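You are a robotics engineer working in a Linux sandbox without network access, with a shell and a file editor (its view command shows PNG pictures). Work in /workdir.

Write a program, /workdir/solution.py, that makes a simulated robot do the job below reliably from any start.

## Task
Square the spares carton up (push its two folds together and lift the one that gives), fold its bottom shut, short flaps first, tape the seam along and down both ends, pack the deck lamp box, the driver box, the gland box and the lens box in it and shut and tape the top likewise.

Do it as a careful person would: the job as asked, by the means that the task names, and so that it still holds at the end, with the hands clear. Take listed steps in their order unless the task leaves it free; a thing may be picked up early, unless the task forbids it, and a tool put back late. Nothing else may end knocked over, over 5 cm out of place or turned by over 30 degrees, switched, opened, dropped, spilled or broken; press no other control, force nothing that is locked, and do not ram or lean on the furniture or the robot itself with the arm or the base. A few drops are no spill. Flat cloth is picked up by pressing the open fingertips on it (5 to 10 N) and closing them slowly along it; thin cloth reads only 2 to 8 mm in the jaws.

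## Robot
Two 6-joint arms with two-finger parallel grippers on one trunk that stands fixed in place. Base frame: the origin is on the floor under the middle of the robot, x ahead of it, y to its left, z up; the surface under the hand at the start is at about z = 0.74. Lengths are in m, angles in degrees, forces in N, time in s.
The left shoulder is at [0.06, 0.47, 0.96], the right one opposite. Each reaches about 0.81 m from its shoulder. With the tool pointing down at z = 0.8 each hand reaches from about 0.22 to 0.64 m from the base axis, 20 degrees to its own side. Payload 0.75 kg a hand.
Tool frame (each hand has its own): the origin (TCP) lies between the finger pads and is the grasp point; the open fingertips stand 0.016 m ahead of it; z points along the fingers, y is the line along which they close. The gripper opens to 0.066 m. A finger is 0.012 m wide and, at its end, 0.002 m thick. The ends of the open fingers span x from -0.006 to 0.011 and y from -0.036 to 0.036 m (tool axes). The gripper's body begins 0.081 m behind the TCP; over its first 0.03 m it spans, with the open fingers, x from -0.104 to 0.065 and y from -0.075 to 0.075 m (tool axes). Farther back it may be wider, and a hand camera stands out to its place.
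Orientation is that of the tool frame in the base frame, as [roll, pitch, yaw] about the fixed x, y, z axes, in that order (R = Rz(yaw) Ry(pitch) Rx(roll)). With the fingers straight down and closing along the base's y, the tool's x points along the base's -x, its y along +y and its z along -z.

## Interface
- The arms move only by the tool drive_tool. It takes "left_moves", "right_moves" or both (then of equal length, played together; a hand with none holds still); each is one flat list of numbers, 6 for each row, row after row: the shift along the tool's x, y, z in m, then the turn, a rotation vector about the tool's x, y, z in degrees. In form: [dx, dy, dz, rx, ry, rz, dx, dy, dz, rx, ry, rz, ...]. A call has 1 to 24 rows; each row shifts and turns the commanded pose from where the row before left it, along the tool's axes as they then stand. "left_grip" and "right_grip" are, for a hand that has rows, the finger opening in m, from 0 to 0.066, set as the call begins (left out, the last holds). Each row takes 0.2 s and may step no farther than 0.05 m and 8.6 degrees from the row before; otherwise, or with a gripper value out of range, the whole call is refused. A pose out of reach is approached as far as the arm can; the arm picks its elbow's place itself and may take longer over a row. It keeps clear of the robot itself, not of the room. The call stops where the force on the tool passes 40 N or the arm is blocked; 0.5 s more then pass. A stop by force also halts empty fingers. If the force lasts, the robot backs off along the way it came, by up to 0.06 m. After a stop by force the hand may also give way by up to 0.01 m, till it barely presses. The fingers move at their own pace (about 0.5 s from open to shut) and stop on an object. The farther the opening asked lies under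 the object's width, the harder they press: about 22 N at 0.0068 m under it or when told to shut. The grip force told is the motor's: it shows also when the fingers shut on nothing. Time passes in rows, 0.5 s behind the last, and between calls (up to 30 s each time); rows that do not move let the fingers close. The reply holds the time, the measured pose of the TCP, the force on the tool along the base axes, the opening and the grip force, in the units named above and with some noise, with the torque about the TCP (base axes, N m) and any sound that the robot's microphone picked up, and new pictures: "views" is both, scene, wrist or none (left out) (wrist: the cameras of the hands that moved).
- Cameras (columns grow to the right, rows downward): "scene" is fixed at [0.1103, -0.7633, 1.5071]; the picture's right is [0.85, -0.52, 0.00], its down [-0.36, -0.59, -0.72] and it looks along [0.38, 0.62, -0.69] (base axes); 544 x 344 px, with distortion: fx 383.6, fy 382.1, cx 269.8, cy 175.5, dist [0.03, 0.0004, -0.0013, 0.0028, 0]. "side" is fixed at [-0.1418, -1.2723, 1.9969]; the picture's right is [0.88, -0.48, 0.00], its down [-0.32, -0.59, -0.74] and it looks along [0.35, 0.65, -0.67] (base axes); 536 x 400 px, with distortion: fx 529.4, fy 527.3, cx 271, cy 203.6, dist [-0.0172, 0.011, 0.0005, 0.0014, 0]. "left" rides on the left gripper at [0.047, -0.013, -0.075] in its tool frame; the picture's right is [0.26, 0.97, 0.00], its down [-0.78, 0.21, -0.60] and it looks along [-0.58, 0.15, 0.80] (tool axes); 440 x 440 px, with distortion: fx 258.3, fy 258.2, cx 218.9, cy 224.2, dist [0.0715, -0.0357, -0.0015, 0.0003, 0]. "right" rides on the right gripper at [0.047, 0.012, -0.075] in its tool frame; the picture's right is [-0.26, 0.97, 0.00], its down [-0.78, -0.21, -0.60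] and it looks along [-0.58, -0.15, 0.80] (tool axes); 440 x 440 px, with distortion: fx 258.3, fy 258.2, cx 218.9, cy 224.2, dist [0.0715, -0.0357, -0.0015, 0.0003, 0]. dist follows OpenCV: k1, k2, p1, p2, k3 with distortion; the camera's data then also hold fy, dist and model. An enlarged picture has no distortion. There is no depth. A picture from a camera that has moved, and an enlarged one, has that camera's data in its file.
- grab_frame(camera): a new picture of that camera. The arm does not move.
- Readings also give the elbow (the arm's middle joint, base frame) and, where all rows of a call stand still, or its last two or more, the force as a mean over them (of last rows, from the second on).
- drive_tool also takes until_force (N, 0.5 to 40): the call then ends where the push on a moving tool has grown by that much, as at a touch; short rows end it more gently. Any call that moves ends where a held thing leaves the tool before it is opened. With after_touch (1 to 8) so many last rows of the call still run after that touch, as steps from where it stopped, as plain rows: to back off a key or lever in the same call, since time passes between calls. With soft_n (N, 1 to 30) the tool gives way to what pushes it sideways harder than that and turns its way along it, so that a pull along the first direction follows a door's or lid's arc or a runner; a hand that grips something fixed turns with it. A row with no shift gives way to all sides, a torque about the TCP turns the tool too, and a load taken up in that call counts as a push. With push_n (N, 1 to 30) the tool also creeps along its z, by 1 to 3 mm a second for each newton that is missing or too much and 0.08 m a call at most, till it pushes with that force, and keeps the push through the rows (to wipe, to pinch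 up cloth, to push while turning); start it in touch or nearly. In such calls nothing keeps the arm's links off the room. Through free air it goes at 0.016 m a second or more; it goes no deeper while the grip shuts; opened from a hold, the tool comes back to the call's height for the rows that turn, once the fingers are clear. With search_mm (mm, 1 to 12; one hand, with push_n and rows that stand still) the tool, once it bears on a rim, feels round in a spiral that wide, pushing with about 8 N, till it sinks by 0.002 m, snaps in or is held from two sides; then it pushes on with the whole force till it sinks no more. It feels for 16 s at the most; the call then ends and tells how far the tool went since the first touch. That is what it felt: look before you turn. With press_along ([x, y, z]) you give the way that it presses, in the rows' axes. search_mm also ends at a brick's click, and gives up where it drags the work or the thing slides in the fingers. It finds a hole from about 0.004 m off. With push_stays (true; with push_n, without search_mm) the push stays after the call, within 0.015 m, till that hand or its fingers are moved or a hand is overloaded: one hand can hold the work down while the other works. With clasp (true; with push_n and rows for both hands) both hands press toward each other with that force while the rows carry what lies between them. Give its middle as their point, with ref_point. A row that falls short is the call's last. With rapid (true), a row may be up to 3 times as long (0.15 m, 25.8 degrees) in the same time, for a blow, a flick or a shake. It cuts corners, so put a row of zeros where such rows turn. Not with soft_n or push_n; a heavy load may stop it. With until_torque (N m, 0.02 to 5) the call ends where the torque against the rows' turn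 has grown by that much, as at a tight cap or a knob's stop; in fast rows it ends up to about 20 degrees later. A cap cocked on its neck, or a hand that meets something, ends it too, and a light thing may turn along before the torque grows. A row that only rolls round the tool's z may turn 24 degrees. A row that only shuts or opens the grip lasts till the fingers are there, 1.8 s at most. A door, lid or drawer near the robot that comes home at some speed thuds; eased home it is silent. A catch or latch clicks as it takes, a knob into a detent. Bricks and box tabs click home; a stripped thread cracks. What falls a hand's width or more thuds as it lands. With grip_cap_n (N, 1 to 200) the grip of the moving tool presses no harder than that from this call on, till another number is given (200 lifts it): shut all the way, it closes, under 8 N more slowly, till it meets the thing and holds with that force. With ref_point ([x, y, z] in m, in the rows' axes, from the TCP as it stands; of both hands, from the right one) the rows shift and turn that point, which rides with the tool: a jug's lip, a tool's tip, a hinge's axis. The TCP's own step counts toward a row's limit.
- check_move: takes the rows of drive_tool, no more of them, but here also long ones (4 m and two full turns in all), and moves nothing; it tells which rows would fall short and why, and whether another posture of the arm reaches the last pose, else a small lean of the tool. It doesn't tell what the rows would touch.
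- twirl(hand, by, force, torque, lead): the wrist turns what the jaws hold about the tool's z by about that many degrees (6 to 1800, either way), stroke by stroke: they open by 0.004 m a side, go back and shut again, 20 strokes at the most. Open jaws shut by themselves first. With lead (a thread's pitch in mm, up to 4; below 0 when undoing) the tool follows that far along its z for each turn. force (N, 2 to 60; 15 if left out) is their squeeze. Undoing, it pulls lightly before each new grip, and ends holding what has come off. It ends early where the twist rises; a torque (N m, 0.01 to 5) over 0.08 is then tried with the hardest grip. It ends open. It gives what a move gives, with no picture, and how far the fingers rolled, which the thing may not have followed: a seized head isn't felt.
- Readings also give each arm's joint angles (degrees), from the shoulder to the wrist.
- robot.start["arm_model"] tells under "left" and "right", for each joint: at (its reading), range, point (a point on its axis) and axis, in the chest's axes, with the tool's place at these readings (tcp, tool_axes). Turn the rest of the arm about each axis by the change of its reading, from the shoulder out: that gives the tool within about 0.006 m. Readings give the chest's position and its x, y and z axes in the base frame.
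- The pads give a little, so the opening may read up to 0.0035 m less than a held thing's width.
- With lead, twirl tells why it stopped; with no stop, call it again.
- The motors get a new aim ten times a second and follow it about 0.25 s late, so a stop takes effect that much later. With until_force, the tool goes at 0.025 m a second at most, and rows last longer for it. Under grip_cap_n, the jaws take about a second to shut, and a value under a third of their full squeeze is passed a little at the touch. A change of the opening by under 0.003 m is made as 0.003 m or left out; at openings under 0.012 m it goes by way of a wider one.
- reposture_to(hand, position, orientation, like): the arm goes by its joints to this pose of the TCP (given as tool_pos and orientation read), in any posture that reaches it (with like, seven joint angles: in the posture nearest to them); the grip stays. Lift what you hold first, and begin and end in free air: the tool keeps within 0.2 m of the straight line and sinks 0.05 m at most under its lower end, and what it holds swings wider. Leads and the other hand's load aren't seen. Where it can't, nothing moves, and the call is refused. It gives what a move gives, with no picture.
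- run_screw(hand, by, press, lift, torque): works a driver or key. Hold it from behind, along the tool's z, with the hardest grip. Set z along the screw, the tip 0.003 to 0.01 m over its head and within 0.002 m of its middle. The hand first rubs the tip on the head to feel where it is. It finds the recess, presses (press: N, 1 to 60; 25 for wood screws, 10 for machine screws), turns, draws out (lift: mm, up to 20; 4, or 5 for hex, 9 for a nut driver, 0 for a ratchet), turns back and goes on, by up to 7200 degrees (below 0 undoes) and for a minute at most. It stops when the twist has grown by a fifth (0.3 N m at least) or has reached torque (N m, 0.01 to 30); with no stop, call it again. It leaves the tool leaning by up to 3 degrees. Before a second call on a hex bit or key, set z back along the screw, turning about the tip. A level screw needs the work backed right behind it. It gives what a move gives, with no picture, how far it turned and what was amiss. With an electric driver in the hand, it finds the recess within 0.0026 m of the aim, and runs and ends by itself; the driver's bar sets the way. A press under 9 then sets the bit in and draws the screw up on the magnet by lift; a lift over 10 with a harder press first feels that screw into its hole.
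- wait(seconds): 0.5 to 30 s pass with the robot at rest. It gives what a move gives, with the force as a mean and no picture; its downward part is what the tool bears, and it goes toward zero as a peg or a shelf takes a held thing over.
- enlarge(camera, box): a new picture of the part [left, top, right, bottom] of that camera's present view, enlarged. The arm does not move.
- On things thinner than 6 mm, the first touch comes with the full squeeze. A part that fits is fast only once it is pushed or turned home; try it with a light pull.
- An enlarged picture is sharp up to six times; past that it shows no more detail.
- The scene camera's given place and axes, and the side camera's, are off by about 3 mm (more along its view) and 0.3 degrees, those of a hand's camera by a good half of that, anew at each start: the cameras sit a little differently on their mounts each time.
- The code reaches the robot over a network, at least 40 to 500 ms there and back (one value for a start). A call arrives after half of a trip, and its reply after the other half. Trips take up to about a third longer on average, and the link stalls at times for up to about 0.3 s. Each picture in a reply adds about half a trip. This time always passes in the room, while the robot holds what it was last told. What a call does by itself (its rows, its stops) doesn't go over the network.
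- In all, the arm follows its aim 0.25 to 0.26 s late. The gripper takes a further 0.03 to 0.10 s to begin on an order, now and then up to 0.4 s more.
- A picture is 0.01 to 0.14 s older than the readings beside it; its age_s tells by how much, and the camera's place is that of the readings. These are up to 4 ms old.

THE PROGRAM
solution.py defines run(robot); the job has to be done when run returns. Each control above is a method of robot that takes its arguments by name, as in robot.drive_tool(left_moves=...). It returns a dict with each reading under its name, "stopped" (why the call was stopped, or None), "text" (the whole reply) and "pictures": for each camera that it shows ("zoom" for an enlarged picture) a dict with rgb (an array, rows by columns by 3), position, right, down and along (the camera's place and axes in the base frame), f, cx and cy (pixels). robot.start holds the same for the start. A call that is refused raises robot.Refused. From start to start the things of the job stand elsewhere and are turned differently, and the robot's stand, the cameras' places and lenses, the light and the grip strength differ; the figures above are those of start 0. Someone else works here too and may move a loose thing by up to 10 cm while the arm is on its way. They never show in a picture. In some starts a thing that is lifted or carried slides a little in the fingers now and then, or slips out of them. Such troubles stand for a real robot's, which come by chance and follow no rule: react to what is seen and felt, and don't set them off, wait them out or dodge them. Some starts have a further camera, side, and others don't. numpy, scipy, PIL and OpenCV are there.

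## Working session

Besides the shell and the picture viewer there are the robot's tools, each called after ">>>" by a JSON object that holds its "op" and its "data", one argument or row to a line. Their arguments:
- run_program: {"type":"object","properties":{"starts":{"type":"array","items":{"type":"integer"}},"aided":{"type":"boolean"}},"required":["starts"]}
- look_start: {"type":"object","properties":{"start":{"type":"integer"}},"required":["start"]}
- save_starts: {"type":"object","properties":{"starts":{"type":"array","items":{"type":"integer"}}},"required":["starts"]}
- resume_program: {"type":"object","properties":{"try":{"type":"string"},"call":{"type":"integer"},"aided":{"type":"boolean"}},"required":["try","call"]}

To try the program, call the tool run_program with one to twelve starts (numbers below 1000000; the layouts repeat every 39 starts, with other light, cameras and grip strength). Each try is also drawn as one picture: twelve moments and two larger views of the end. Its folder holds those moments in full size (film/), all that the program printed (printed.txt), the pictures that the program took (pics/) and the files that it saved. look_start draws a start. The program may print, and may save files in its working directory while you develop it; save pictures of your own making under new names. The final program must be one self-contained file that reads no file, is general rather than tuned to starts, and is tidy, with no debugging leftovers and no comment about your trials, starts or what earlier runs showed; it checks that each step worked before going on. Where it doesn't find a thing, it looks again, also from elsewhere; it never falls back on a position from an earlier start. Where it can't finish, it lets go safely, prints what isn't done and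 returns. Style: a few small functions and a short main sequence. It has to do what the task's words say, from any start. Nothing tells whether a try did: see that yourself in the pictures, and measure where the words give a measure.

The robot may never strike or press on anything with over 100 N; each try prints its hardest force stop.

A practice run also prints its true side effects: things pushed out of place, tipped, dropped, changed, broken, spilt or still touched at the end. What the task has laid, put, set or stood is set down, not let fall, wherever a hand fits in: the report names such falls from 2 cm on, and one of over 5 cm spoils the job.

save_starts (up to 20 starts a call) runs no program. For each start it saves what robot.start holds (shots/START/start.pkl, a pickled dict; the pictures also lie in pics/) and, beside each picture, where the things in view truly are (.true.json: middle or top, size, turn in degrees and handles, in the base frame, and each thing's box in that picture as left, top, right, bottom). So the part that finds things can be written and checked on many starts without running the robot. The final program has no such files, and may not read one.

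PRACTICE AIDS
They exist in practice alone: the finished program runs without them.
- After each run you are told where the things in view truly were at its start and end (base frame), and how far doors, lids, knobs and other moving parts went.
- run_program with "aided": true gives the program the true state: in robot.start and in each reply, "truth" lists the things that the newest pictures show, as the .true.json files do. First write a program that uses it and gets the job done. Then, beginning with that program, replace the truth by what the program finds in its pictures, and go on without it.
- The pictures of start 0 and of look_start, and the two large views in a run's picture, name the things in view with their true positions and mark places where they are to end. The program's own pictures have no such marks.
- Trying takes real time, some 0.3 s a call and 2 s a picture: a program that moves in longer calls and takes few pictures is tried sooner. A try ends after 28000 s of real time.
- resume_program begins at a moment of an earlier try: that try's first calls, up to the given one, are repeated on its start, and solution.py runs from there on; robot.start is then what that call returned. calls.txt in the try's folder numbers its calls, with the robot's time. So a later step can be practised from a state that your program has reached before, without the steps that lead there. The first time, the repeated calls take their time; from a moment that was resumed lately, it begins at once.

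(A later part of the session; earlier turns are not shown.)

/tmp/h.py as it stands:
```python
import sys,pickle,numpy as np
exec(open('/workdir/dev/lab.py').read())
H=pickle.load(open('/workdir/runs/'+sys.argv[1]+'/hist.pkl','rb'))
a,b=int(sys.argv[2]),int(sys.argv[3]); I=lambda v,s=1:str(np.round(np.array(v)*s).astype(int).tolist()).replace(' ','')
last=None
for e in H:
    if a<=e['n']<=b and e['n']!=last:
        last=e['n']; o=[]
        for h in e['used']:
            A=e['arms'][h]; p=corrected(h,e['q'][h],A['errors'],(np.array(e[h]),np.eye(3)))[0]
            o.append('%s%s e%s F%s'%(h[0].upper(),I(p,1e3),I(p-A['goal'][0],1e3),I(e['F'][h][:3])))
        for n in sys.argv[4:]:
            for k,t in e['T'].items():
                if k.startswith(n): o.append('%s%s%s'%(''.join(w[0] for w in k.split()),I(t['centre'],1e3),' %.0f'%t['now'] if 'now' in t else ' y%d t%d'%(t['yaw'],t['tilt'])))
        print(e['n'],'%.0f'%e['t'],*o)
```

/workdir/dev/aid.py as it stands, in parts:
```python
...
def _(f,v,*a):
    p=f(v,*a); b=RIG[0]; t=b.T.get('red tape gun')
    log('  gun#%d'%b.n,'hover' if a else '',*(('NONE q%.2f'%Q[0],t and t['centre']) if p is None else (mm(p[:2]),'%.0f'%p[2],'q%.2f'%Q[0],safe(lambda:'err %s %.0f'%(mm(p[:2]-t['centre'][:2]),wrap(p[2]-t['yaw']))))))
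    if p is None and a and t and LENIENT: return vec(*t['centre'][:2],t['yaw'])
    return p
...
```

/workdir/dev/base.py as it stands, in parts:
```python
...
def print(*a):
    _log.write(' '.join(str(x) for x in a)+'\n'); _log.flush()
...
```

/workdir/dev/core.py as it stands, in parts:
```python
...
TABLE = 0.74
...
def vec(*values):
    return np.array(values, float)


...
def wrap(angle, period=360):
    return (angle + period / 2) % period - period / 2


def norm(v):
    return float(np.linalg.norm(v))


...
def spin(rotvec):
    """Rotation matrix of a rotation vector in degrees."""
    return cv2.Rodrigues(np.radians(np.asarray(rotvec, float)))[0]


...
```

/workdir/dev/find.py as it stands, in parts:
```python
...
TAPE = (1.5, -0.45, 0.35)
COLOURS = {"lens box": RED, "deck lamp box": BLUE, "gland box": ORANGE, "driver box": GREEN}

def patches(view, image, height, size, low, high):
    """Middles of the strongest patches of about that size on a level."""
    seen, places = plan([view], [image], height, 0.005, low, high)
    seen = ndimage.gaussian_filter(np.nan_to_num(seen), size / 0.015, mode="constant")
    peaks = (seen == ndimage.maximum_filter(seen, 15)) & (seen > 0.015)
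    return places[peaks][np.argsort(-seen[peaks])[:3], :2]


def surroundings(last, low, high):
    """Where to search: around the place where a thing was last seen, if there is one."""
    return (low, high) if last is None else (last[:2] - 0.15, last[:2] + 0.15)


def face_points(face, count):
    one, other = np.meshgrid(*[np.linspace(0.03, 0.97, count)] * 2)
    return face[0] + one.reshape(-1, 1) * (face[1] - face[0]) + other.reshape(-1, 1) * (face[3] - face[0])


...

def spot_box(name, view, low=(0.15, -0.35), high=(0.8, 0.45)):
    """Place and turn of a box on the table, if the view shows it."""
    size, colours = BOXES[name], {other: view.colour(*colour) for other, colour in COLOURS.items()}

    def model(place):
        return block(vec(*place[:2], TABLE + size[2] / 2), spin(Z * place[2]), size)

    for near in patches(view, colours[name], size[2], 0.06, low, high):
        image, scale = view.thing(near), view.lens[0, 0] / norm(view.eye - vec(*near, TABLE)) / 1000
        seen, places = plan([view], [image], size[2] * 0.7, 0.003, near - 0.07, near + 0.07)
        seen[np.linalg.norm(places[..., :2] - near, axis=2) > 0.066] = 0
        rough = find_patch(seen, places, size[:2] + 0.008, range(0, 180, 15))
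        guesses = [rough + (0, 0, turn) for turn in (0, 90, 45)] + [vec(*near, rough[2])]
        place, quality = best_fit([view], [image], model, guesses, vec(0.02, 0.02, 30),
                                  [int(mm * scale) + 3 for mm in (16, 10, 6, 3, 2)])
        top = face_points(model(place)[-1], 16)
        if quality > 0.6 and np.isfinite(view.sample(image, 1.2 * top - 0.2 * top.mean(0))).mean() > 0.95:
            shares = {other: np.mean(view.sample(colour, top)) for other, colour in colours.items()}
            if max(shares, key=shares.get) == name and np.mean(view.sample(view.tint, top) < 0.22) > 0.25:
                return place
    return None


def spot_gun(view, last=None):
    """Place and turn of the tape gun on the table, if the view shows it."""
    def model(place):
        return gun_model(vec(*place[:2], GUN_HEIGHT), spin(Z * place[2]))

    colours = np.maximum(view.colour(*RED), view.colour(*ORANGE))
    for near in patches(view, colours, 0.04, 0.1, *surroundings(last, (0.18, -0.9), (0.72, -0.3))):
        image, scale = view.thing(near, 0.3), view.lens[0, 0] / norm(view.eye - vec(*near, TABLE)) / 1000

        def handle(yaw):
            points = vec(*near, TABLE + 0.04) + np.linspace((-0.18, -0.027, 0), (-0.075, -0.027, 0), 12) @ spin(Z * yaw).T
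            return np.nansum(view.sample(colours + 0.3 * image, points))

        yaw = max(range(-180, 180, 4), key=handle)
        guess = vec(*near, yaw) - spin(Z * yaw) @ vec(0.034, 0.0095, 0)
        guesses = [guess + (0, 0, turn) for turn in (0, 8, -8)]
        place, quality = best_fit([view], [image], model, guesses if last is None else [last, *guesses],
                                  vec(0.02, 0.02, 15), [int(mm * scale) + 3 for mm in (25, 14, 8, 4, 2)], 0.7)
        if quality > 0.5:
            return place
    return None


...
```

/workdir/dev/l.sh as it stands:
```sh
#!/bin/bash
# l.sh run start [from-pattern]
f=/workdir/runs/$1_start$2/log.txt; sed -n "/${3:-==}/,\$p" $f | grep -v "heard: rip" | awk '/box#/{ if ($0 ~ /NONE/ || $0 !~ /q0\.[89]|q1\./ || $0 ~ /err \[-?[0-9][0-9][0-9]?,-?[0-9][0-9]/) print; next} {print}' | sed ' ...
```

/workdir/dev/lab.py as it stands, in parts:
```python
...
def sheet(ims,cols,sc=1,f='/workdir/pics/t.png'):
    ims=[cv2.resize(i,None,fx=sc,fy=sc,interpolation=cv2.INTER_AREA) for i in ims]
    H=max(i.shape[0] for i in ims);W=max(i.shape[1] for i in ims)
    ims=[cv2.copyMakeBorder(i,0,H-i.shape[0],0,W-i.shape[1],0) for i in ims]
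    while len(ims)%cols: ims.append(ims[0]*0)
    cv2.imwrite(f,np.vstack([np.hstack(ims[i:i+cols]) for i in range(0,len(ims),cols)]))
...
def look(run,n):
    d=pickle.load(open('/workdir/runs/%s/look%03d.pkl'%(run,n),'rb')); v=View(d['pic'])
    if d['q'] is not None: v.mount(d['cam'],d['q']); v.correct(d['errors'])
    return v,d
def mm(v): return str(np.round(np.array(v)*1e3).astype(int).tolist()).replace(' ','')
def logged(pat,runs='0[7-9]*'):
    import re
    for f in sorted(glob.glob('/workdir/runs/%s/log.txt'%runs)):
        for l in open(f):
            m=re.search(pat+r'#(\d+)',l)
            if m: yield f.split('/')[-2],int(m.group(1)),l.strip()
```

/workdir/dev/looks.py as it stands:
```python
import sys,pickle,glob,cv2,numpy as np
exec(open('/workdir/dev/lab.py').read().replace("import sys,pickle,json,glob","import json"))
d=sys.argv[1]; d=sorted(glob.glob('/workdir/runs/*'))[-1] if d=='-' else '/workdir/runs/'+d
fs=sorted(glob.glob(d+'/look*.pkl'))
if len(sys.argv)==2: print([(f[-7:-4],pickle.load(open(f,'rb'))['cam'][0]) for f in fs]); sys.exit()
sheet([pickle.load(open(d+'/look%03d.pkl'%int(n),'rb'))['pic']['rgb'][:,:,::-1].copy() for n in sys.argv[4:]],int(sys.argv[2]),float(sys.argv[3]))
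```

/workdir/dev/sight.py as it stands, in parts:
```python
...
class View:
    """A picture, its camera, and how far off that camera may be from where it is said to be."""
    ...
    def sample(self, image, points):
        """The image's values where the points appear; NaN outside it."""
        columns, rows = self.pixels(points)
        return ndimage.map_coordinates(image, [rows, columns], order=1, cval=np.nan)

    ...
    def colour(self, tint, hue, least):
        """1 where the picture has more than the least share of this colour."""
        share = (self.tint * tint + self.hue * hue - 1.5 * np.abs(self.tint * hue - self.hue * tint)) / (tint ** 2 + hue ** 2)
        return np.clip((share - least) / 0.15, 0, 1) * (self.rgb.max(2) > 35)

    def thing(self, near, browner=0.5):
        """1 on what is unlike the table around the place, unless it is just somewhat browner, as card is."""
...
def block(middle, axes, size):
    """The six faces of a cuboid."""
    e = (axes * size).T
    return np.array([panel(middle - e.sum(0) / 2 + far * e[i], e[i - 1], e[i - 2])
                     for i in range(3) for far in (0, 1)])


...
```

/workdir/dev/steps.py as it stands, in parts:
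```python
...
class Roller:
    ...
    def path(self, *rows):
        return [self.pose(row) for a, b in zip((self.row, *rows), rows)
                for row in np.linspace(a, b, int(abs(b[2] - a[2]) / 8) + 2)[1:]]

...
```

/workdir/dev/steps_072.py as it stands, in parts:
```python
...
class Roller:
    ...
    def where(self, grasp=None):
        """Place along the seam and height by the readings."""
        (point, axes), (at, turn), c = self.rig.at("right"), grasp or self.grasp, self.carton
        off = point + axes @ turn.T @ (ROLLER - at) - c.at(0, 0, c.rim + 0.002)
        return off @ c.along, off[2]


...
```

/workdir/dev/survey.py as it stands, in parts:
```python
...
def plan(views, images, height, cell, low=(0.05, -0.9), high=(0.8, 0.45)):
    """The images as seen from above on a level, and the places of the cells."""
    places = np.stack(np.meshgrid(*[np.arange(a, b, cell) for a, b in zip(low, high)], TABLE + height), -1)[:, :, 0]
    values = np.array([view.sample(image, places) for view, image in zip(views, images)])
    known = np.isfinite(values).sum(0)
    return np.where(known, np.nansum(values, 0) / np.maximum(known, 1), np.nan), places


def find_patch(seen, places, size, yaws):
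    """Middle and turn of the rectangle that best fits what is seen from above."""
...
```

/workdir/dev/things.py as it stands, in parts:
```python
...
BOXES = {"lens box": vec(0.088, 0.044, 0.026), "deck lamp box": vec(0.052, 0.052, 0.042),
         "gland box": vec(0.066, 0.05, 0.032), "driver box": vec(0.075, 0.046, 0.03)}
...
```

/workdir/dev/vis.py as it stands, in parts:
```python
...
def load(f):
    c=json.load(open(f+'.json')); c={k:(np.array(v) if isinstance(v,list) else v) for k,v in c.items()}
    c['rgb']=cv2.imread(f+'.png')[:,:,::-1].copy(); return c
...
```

```bash
cd /workdir; for s in 13 17 26 38 7 0; do echo "-- $s"; grep "box#" runs/074_start$s/log.txt | awk '{ if ($0 ~ /NONE/ || $0 !~ /q0\.[89]|q1\./) print}' | cut -c3-70 | tr '\n' ';' | cut -c1-1500; echo; done
```

```text
-- 13
box#35 lens  NONE [0.658, 0.187, 0.753];box#35 deck  [453,47] 129 q0.63 err [-8,1] -13 t0;box#35 glan  [429,137] 2 q0.79 err [-1,-3] 0 t0;box#74 deck  NONE [0.507, 0.289, 0.761];box#74 glan  NONE [0.427, 0.291, 0.756];box#74 driv  NONE [0.348, 0.289, 0.755];box#88 lens  NONE [0.586, 0.291, 0.753];box#88 deck  NONE [0.507, 0.289, 0.761];box#88 glan  NONE [0.427, 0.291, 0.756];box#88 driv  NONE [0.348, 0.289, 0.755];box#90 lens  [580,290] 90 q0.76 err [-6,-1] 0 t0;box#90 deck  [500,289] 184 q0.73 err [-7,0] 4 t0;

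-- 17
box#35 lens  [412,-75] 187 q0.72 err [0,5] 1 t0;box#35 deck  [369,0] 84 q0.75 err [0,9] -4 t0;box#35 driv  [227,48] 113 q0.73 err [2,5] -0 t0;box#62 lens  [414,-77] 7 q0.79 err [2,3] 1 t0;box#69 lens  [414,-77] 6 q0.79 err [2,3] 0 t0;box#98 deck  NONE [0.365, 0.283, 0.761];box#98 driv  NONE [0.447, 0.285, 0.755];box#111 lens  [426,40] 12 q0.79 err [0,3] -1 t0;box#111 deck  NONE [0.365, 0.283, 0.761];box#111 driv  NONE [0.447, 0.285, 0.755];box#125 lens  NONE [0.526, 0.282, 0.753];box#125 deck  NONE [0.365, 0.283, 0.761];box#125 driv  NONE [0.447, 0.285, 0.755];

-- 26
box#35 deck  [317,48] 126 q0.78 err [-1,-2] 7 t0;box#75 lens  NONE [0.524, 0.285, 0.753];box#75 deck  NONE [0.446, 0.286, 0.761];box#75 driv  NONE [0.367, 0.284, 0.755];box#77 lens  [522,282] 90 q0.77 err [-2,-3] -1 t0;box#77 deck  [442,283] 96 q0.66 err [-4,-3] 5 t0;

-- 38
box#35 glan  NONE [0.22, 0.06, 0.756];box#37 glan  NONE [0.22, 0.06, 0.756];box#39 glan  NONE [0.22, 0.06, 0.756];box#41 glan  NONE [0.22, 0.06, 0.756];box#43 glan  NONE [0.22, 0.06, 0.756];box#45 glan  NONE [0.22, 0.06, 0.756];box#47 glan  NONE [0.22, 0.06, 0.756];box#62 glan  NONE [0.22, 0.06, 0.756];box#64 glan  NONE [0.22, 0.06, 0.756];box#66 glan  NONE [0.22, 0.06, 0.756];box#68 glan  NONE [0.22, 0.06, 0.756];box#70 glan  NONE [0.22, 0.06, 0.756];box#72 glan  NONE [0.22, 0.06, 0.756];box#74 glan  NONE [0.22, 0.06, 0.756];box#90 lens  NONE [0.37, 0.287, 0.753];box#90 glan  NONE [0.22, 0.06, 0.756];box#92 glan  NONE [0.22, 0.06, 0.756];box#94 glan  NONE [0.22, 0.06, 0.756];box#96 glan  NONE [0.22, 0.06, 0.756];box#98 glan  NONE [0.22, 0.06, 0.756];box#100 glan  NONE [0.22, 0.06, 0.756];box#102 glan  NONE [0.22, 0.06, 0.756];box#113 lens  NONE [0.37, 0.287, 0.753];box#113 deck  NONE [0.455, 0.285, 0.761];box#113 glan  NONE [0.22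, 0.06, 0.756];box#115 glan  NONE [0.22, 0.06, 0.756];box#117 glan  NONE [0.22, 0.06, 0.756];box#119 glan  NONE [0.22, 0.06, 0.756];box#121 glan  NONE [0.22, 0.06, 0.756];box#123 glan  NONE [0.22, 0.06, 0.756];box#125 glan  NONE [0.22, 0.06, 0.756];

-- 7
box#35 lens  [610,-65] 62 q0.79 err [-2,8] 2 t0;box#35 glan  [496,3] 120 q0.75 err [-1,0] 1 t0;box#74 deck  NONE [0.461, 0.281, 0.761];box#74 glan  NONE [0.384, 0.287, 0.756];box#83 deck  NONE [0.461, 0.281, 0.761];box#83 glan  NONE [0.384, 0.287, 0.756];box#97 lens  NONE [0.544, 0.279, 0.753];box#97 deck  NONE [0.461, 0.281, 0.761];box#97 glan  NONE [0.384, 0.287, 0.756];box#99 lens  [539,285] 91 q0.78 err [-5,6] 1 t0;box#99 deck  NONE [0.461, 0.281, 0.761];box#101 deck  NONE [0.461, 0.281, 0.761];box#103 deck  [459,287] 182 q0.68 err [-2,6] 3 t0;

-- 0
box#69 deck  NONE [0.458, 0.291, 0.761];box#69 driv  NONE [0.378, 0.294, 0.755];box#84 lens  NONE [0.54, 0.295, 0.753];box#84 deck  NONE [0.458, 0.291, 0.761];box#84 driv  NONE [0.378, 0.294, 0.755];box#86 lens  [553,291] 90 q0.78 err [13,-4] -0 t0;box#86 deck  [470,287] 95 q0.74 err [12,-4] 5 t0;
```

```bash
cd /workdir; python3 dev/looks.py 074_start38 3 1 35 43 45; cp pics/t.png pics/a.png;  python3 dev/looks.py 074_start7 3 1 74 99 101; python3 -c "
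import cv2,numpy as np
cv2.imwrite('/workdir/pics/t.png',np.vstack([cv2.imread('/workdir/pics/a.png'),cv2.imread('/workdir/pics/t.png')]))"
```

```text
(no output)
```

View /workdir/pics/t.png

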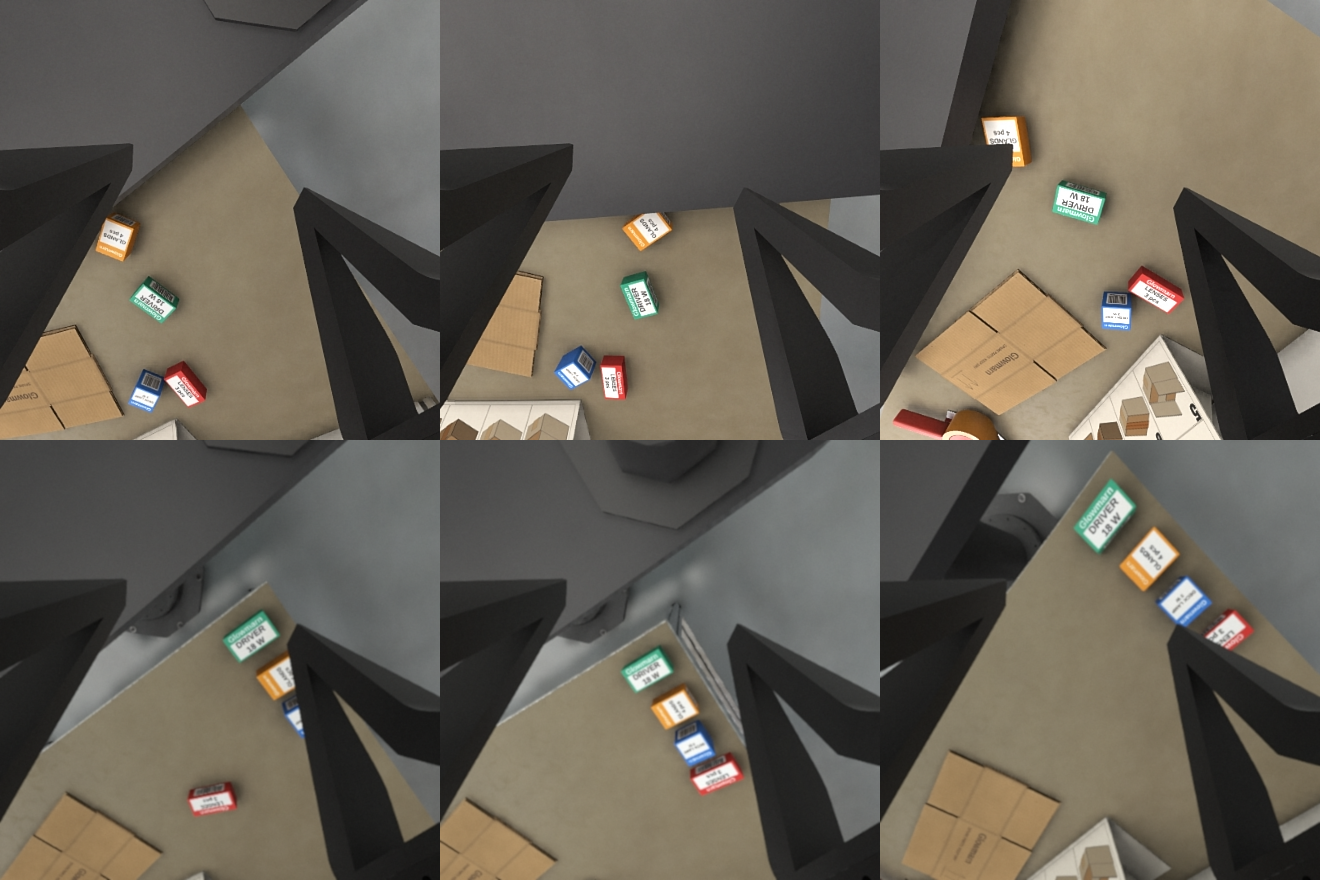

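```bash
cd /workdir; cat > /tmp/e4.py <<'E'
exec(open('/workdir/dev/lab.py').read())
import os
ims=[]
for s in range(39):
    f='/workdir/shots/%d/start.pkl'%s
    if not os.path.exists(f): continue
    st=pickle.load(open(f,'rb')); v=View(st['pictures']['scene'])
    pl=np.stack(np.meshgrid(np.arange(0.1,0.9,0.005),np.arange(0.6,0.0,-0.005),TABLE),-1)[:,:,0]
    im=np.nan_to_num(np.stack([v.sample(v.rgb[...,k],pl) for k in (2,1,0)],-1)).astype(np.uint8).copy()
    for y in (0.3,0.35,0.4): cv2.line(im,(0,int((0.6-y)/0.005)),(8,int((0.6-y)/0.005)),(0,255,0)); cv2.line(im,(70,int((0.6-y)/0.005)),(75,int((0.6-y)/0.005)),(0,255,0))
    cv2.putText(im,str(s),(2,12),0,0.45,(0,255,255)); ims.append(im)
sheet(ims,8,1.15); print(len(ims))
E
python3 /tmp/e4.py
```

```text
39
```

View /workdir/pics/t.png

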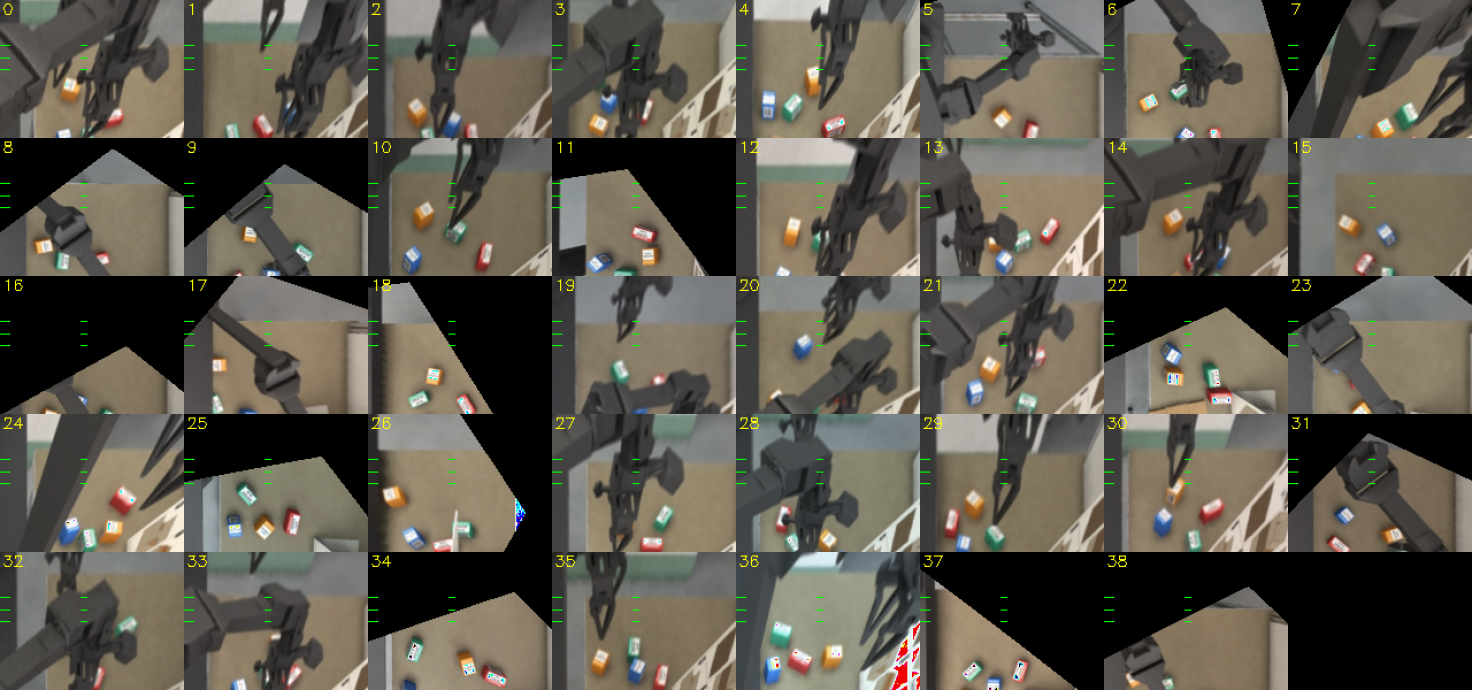

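```bash
cd /workdir/dev; python3 - <<'E'
s=open('find.py').read()
a=s.index('def spot_box'); b=s.index('def spot_gun')
s=s[:a]+'''def glimpses(name, view, last=None):
    """Places on the table at which the box's colour shows."""
    return patches(view, view.colour(*COLOURS[name]), BOXES[name][2], 0.06, *surroundings(last, (0.15, -0.35), (0.76, 0.42)))


def spot_box(name, view, last=None):
    """Place and turn of a box on the table, if the view shows it."""
    size, colours = BOXES[name], {other: view.colour(*colour) for other, colour in COLOURS.items()}
    others = ndimage.binary_opening(np.argmax([np.full_like(view.tint, 0.5), colours[name], *colours.values()], 0) > 1)

    def model(place):
        return block(vec(*place[:2], TABLE + size[2] / 2), spin(Z * place[2]), size)

    for near in glimpses(name, view, last):
        things, scale = view.thing(near), view.lens[0, 0] / norm(view.eye - vec(*near, TABLE)) / 1000
        image = np.where(ndimage.binary_dilation(others, iterations=2), 0, things)
        seen, places = plan([view], [image], size[2] * 0.7, 0.003, near - 0.07, near + 0.07)
        seen[np.linalg.norm(places[..., :2] - near, axis=2) > 0.066] = 0
        rough = find_patch(seen, places, size[:2] + 0.008, range(0, 180, 15))
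        guesses = [rough + (0, 0, turn) for turn in (0, 90, 45)] + [vec(*near, rough[2])]
        place, quality = best_fit([view], [image], model, guesses if last is None else [*guesses, last],
                                  vec(0.02, 0.02, 30), [int(mm * scale) + 3 for mm in (16, 10, 6, 3, 2)])
        top = face_points(model(place)[-1], 16)
        if quality > 0.6 and np.isfinite(view.sample(things, 1.1 * top - 0.1 * top.mean(0))).mean() > 0.93:
            shares = {other: np.mean(view.sample(colour, top)) for other, colour in colours.items()}
            if max(shares, key=shares.get) == name and np.mean(view.sample(view.tint, top) < 0.22) > 0.25:
                return place
    return None


'''+s[b:]
open('find.py','w').write(s)
E
cat > /tmp/b1.py <<'E'
exec(open('/workdir/dev/lab.py').read())
import re,time
Q=[0]; _bf=best_fit
def best_fit(*a,**k):
    r=_bf(*a,**k); Q[0]=r[1]; return r
N={n[:4]:n for n in BOXES}; k=int(sys.argv[2]); st=[]
for i,(run,n,l) in enumerate(logged('box',sys.argv[1])):
    if i%2!=k: continue
    name=N[l.split()[1]]
    if '38' in run and n>48: continue
    v,d=look(run,n); t=d['T'].get(name)
    if t is None: continue
    tr=vec(*t['centre'][:2],t['yaw']+(90 if name=='gland box' else 0))
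    p=spot_box(name,v,tr+(0.006,-0.005,6) if 'hover' in l else None)
    old=l[l.find('q'):] if 'NONE' not in l else 'NONE'
    if p is None: new='NONE q%.2f'%Q[0]
    else:
        e=wrap(p[2]-tr[2],90 if 'lamp' in name else 180); new='q%.2f %s %.0f'%(Q[0],mm(p[:2]-tr[:2]),e); st.append(Q[0])
    if (p is None)!=('NONE' in l) or p is not None and (Q[0]<0.75 or abs(e)>5): print(run[4:],n,name[:4],'hover' in l,old,'->',new)
print(len(st),np.mean(st))
E
(python3 /tmp/b1.py '074*' 0 > /tmp/o0 2>&1 & python3 /tmp/b1.py '074*' 1 > /tmp/o1 2>&1; wait); cat /tmp/o0 /tmp/o1
```

```text
start13 35 deck False q0.63 err [-8,1] -13 t0 -> q0.63 [-8,1] -13
start17 35 lens False q0.72 err [0,5] 1 t0 -> q0.72 [0,5] 1
start17 82 deck False q0.81 err [1,2] -6 t0 -> q0.81 [1,2] -6
start17 111 deck False NONE -> q0.84 [1,2] -5
start26 35 deck False q0.78 err [-1,-2] 7 t0 -> q0.78 [-1,-2] 7
start26 77 deck False q0.66 err [-4,-3] 5 t0 -> q0.86 [-2,-3] 6
start7 35 glan False q0.75 err [-1,0] 1 t0 -> q0.75 [-1,0] 1
start7 103 deck False q0.68 err [-2,6] 3 t0 -> q0.65 [-2,6] 3
53 0.8989447028222519
start0 35 deck False q0.97 err [12,-4] -6 t0 -> q0.97 [12,-4] -6
start13 74 driv False NONE -> q0.98 [-1,-3] -0
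start13 88 driv False NONE -> q0.98 [-1,-3] -0
start17 35 driv False q0.73 err [2,5] -0 t0 -> q0.73 [2,5] -0
start17 62 deck False q0.85 err [1,2] -5 t0 -> q0.85 [1,2] -5
start17 69 deck False q0.84 err [1,2] -5 t0 -> q0.84 [1,2] -5
start17 98 deck False NONE -> q0.89 [1,0] -5
start17 125 deck False NONE -> q0.86 [0,1] -4
start38 35 deck False q0.85 err [-8,2] -0 t0 -> q0.84 [0,-4] 17
start7 76 deck False q0.91 err [-4,3] 7 t0 -> q0.91 [-4,3] 7
start7 85 deck False q0.88 err [-4,3] 6 t0 -> q0.88 [-4,3] 6
start7 99 deck False NONE -> q0.61 [-1,3] 11
start7 101 deck False NONE -> q0.61 [-5,-1] 1
56 0.9179258169072211
```

```bash
cd /workdir/dev; cat /tmp/c1.py | head -40; python3 - <<'E'
import sys; sys.path.insert(0,'/workdir/dev')
from lay import things
print(open('lay.py').read()[:900])
E
for s in 17 38 7 13; do grep "flat#\|drag_flat\|CLEAR" ../runs/074_start$s/log.txt | cut -c1-90 | tr '\n' ';' | cut -c1-900; echo; done
```

```text
exec(open('/workdir/dev/chk.py').read())
e=float(sys.argv[1]); P=Places(e)
b=Fake(); O={'boxes':PARKED}
if e<0.19: O['leaf']=leaflet()
def do(tag,f,*a,**obs):
    try: f(b,*a)
    except Failed as e: print(tag,'FAILED',e,'k',b.k)
    b.notes=[n.split('[')[0] for n in b.notes]; b.report(tag,{**O,**obs},lim=0.012) if b.S else 0
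A=Carton(LYING,*P.squaring); do('watch',watch,A); do('square',square_up,A);do('watch',watch,A); do('tumble',tumble,A,P.bottom_up)
B=Carton(BOTTOM_UP,*P.bottom_up); do('watch',watch,B,c=solid(B,0.254))
do('slide',slide,B,P.taping); B=Carton(BOTTOM_UP,*P.taping); do('watch',watch,B,c=solid(B,0.254))
def seam(b,B):
    G=vec(0.26+e,-0.6,15); take_gun(b,G); lay_tape(b,B)
def shut(B):
    do('short',fold_short_flaps,B,c=shell(B,0,B.rim+0.076,False)); do('watch',watch,B,c=solid(B,B.rim+0.076))
    do('long',fold_long_flaps,B,c=solid(B,B.rim)); do('watch',watch,B,c=solid(B,B.rim+0.054))
    do('tape',seam,B); do('watch',watch,B,c=solid(B,B.rim))
shut(B)
do('tumble',tumble,B,P.on_side); C=Carton(ON_SIDE,*P.on_side); do('watch',watch,C,c=solid(C,0.154,0.09,-0.037))
do('tumble',tumble,C,P.upright); D=Carton(UPRIGHT,*P.upright); do('watch',watch,D,c=solid(D,0.18)); do('slide',slide,D,P.packing); D=Carton(UPRIGHT,*P.packing); do('watch',watch,D,c=solid(D,0.18))
b.travel(right=[HOME['right']]); O={}
def pk(b,n,*a): b.travel(left=[nearest_viewing_pose('left',vec(0.36,0.25,TABLE),-45,62,0.48)]); pack(b,n,*a)
for n,x in zip(BOXES,P.parking[0]+vec(0,0.24,0.08,0.16)): do('pack',pk,n,vec(x,0.285,90),D,wall=shell(D,0,0.103),flap=shell(D,0.103,0.179))
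for az,el in ((-60, 88), (-20, 82), (-80, 80)):
    v=nearest_viewing_pose('left',D.at(0,0,0.03),az,el,0.44); print('inside',v[0]+v[1]@vec(0.047,-0.013,-0.075)-D.at(0,0,0.03))
do('watch',watch,D,c=solid(D,0.18))
do('slide',slide,D,P.taping); D=Carton(UPRIGHT,*P.taping); do('watch',watch,D,c=solid(D,0.18))
shut(D)
import json,glob,numpy as np,cv2,pickle
def things(i):
    T={}
    for f in glob.glob(f'/workdir/shots/{i}/pics/*.true.json'):
        for t in json.load(open(f))['things']: T[t['name']]=t
    return T
if __name__=='__main__':
    names=set()
    ims=[]
    for i in range(39):
        T=things(i); names|=set(T)
        S=230; im=np.full((int(.95*S),int(1.35*S*0.66/0.66)-60,3),255,np.uint8)
        def px(x,y): return (int((0.38-y)*200),int((1.0-x)*200))
        im=np.full((200,240,3),255,np.uint8)
        def rect(c,sx,sy,yaw,col):
            a=np.radians(yaw); e=np.array([np.cos(a),np.sin(a)]); f=np.array([-e[1],e[0]])
            P=[np.array(c[:2])+e*sx/2*s+f*sy/2*t for s,t in((1,1),(1,-1),(-1,-1),(-1,1))]
            cv2.polylines(im,[np.array([px(*p) for p in P])],True,col,1)
        for n,t in T.items():
            if n=='spares carton':
                a=np.radians(t['yaw']); c=
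  CLEAR a move was cut short (stopped in row 4 (left hand): the held thing left the tool; ;  CLEAR a move was cut short (stopped in row 3 (left hand): the held thing left the tool; ;  flat#130 [392,-272] 60.1 q0.96 err [4,0] 0.1; >#130 t244 drag_flat;  CLEAR a move was cut short (out of reach);

  flat#129 [395,-302] 70.1 q0.99 err [-1,-4] -0.9; >#129 t187 drag_flat;  CLEAR a move was cut short (out of reach);  flat#140 [352,-53] 60.6 q0.96 err [-1,-2] -0.4; >#140 t203 drag_flat;  flat#147 [348,-31] 77.1 q0.98 err [0,-3] -0.9; >#147 t214 drag_flat;  flat#154 [344,-36] 77.3 q0.94 err [0,-4] -0.7; >#154 t223 drag_flat;  flat#161 [344,-32] 80.0 q0.97 err [0,-3] -1.0; >#161 t232 drag_flat;  flat#168 [342,-32] 80.4 q0.96 err [0,-3] -0.6; >#168 t241 drag_flat;  flat#175 [342,-31] 81.4 q0.96 err [0,-3] -0.6; >#175 t250 drag_flat;

  flat#107 [497,-293] 105.4 q0.99 err [0,5] 0.4; >#107 t167 drag_flat;  CLEAR a move was cut short (stopped in row 4 (right hand): the arm was blocked (hand on ;  flat#118 [373,-31] 89.4 q1.00 err [0,2] 0.4;  flat#134 [377,-17] 88.4 q1.00 err [0,2] 0.4; >#134 t218 drag_flat;  flat#141 [371,-25] 89.6 q1.00 err [0,2] 0.6;  flat#157 [373,-13] 88.8 q1.00 err [0,1] 0.8; >#157 t261 drag_flat;  flat#164 [369,-22] 90.3 q1.00 err [0,2] 0.3;  flat#180 [371,-11] 89.7 q1.00 err [0,2] 0.7;

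  flat#93 [450,-174] 75.4 q0.97 err [-4,-6] -0.6; >#93 t163 drag_flat;  flat#100 [405,-37] 78.2 q1.00 err [0,-6] -0.8; >#100 t174 drag_flat;  flat#107 [404,-34] 80.5 q1.00 err [-1,-7] -0.5; >#107 t185 drag_flat;  flat#114 [404,-32] 81.6 q0.99 err [-1,-6] -0.4; >#114 t196 drag_flat;  flat#121 [402,-30] 83.6 q0.99 err [0,-6] -0.4; >#121 t207 drag_flat;  flat#128 [399,-30] 84.5 q1.00 err [-1,-6] -0.5; >#128 t217 drag_flat;  flat#135 [399,-30] 85.0 q1.00 err [-1,-7] -1.0; >#135 t228 drag_flat;
```

```bash
cd /workdir; dev/l.sh 074 17 | cut -c1-150 | head -40; python3 /tmp/h.py 074_start17 53 66 "driver" "gland" | cut -c1-150; cat /tmp/c10.py
```

```text
== s_cal after call 0 t 0.0
  flat [393,-270] err [5,2] 0.1
== s_park after call 31 t 55.4
  edge 0.176
  box#35 lens  [412,-75] 187 q0.72 err [0,5] 1 t0
  box#35 deck  [369,0] 84 q0.75 err [0,9] -4 t0
  box#35 driv  [227,48] 113 q0.73 err [2,5] -0 t0
 >#35 t61 park gland box
 >#46 t83 park deck lamp box
 >#55 t100 park driver box
  box#62 lens  [414,-77] 7 q0.79 err [2,3] 1 t0
 >#62 t116 park driver box
  box#69 lens  [414,-77] 6 q0.79 err [2,3] 0 t0
 >#69 t134 park driver box
#75 L[363,78,851] e[0,0,0] F[0,0,-2] w0 stopped in row 4 (left hand): the held thing left the tool;  |  c[0.388,-0.272,0.742] y-120 t0
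  CLEAR a move was cut short (stopped in row 4 (left hand): the held thing left the tool; )
 >#82 t157 park driver box
 >#91 t174 park lens box
  box#98 deck  NONE [0.365, 0.283, 0.761]
  box#98 driv  NONE [0.447, 0.285, 0.755]
 >#100 t192 park lens box
#105 L[425,57,854] e[0,0,0] F[-1,0,-2] w0 stopped in row 3 (left hand): the held thing left the tool;  | 
  CLEAR a move was cut short (stopped in row 3 (left hand): the held thing left the tool; )
   ! leeway left -360
  box#111 lens  [426,40] 12 q0.79 err [0,3] -1 t0
  box#111 deck  NONE [0.365, 0.283, 0.761]
  box#111 driv  NONE [0.447, 0.285, 0.755]
 >#113 t214 park lens box
  box#125 lens  NONE [0.526, 0.282, 0.753]
  box#125 deck  NONE [0.365, 0.283, 0.761]
  box#125 driv  NONE [0.447, 0.285, 0.755]
== open_up after call 127 t 239.2
  flat#130 [392,-272] 60.1 q0.96 err [4,0] 0.1
 >#130 t244 drag_flat
   ! #134 right hand out of reach, approached as far as the arm can: row 3 (row 3: the arm would meet the other arm; short by 0.004 m and 0.0 degrees)
  CLEAR a move was cut short (out of reach)
   ! leeway left -360
#138 jump R[267,-220,959] e[0,0,0] F[-3,-4,0] stopped (right hand): the arm was blocked;  | 
s open_up <lambda> _ see_flat views_from_both_sides look_at travel reposture swing swing check <run_path>.Failed: a move was cut short (stopped (right
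53 95 L[366,286,773] e[1,1,4] F[-2,2,13] db[225,43,755] y113 t0 gb[286,281,756] y0 t0
54 98 L[366,286,773] e[1,1,4] F[1,1,0] db[225,43,755] y113 t0 gb[286,281,756] y0 t0
55 100 L[365,286,868] e[0,1,0] F[1,0,-3] db[225,43,755] y113 t0 gb[286,281,756] y0 t0
56 102 L[226,47,867] e[-2,0,2] F[-3,5,0] db[225,43,755] y113 t0 gb[286,281,756] y0 t0
57 107 L[352,111,777] e[0,-1,1] F[-5,4,2] db[264,-24,755] y112 t0 gb[286,281,756] y0 t0
58 109 L[355,109,874] e[3,-3,-1] F[0,0,-2] db[264,-24,755] y112 t0 gb[286,281,756] y0 t0
59 110 R[331,-360,999] e[1,0,-1] F[4,2,1] db[264,-24,755] y112 t0 gb[286,281,756] y0 t0
60 114 L[228,303,1079] e[-1,-1,1] F[1,0,-1] db[264,-24,755] y112 t0 gb[286,281,756] y0 t0
61 116 L[228,304,1080] e[-1,1,3] F[1,-1,-1] db[264,-24,755] y112 t0 gb[286,281,756] y0 t0
63 121 L[268,-23,868] e[-1,-1,3] F[-4,6,0] db[264,-24,755] y112 t0 gb[286,281,756] y0 t0
64 126 L[361,77,786] e[-1,-5,10] F[3,-6,2] db[359,74,755] y112 t0 gb[286,281,756] y0 t0
65 127 L[363,82,875] e[1,0,0] F[0,-1,-3] db[360,75,755] y112 t0 gb[286,281,756] y0 t0
66 128 R[329,-361,999] e[-1,-1,-1] F[2,1,-1] db[360,75,755] y112 t0 gb[286,281,756] y0 t0
exec(open('/workdir/dev/chk.py').read())
for s in range(int(sys.argv[1]),39,2):
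    T=things(s)
    for n,t in T.items():
        if n in BOXES:
            pl=vec(*t['centre'][:2],t['yaw']+(90 if 'gland' in n else 0)); g=box_grasp(n,pl)
            if g is None:
                b=Fake(); b.travel(left=[nearest_viewing_pose('left',vec(0.36,0.15,TABLE),-50,62,0.48)]); b.S=[]
                tr=b.travel; L=[]
                b.travel=lambda **k:(L.append(k),tr(**k))[1]
                try: drag_box(b,n,pl)
                except Failed as e: print(s,n,pl,'FAIL'); continue
                (h,p),=L[0].items(); z=p[0][1][:,2]; end=p[4][0]+TIP*p[4][1][:,2]
                O={'leaf':leaflet(T['leaflet']['centre'][0]-0.095,T['leaflet']['centre'][1]+0.012,T['leaflet']['yaw']+90)} if 'leaflet' in T else {}
                b.notes=[]; b.report('%d %s %s %s el%.0f az%.0f then %s'%(s,n[:4],pl[:2],h,np.degrees(np.arcsin(-z[2])),azimuth(z),box_grasp(n,vec(*end[:2],pl[2])) is not None),O,lim=0.012)
            elif pl[0]<0.28: z=g[1][:,2]; print(s,n[:4],pl,'el%.0f az%.0f'%(np.degrees(np.arcsin(-z[2])),azimuth(z)))
```

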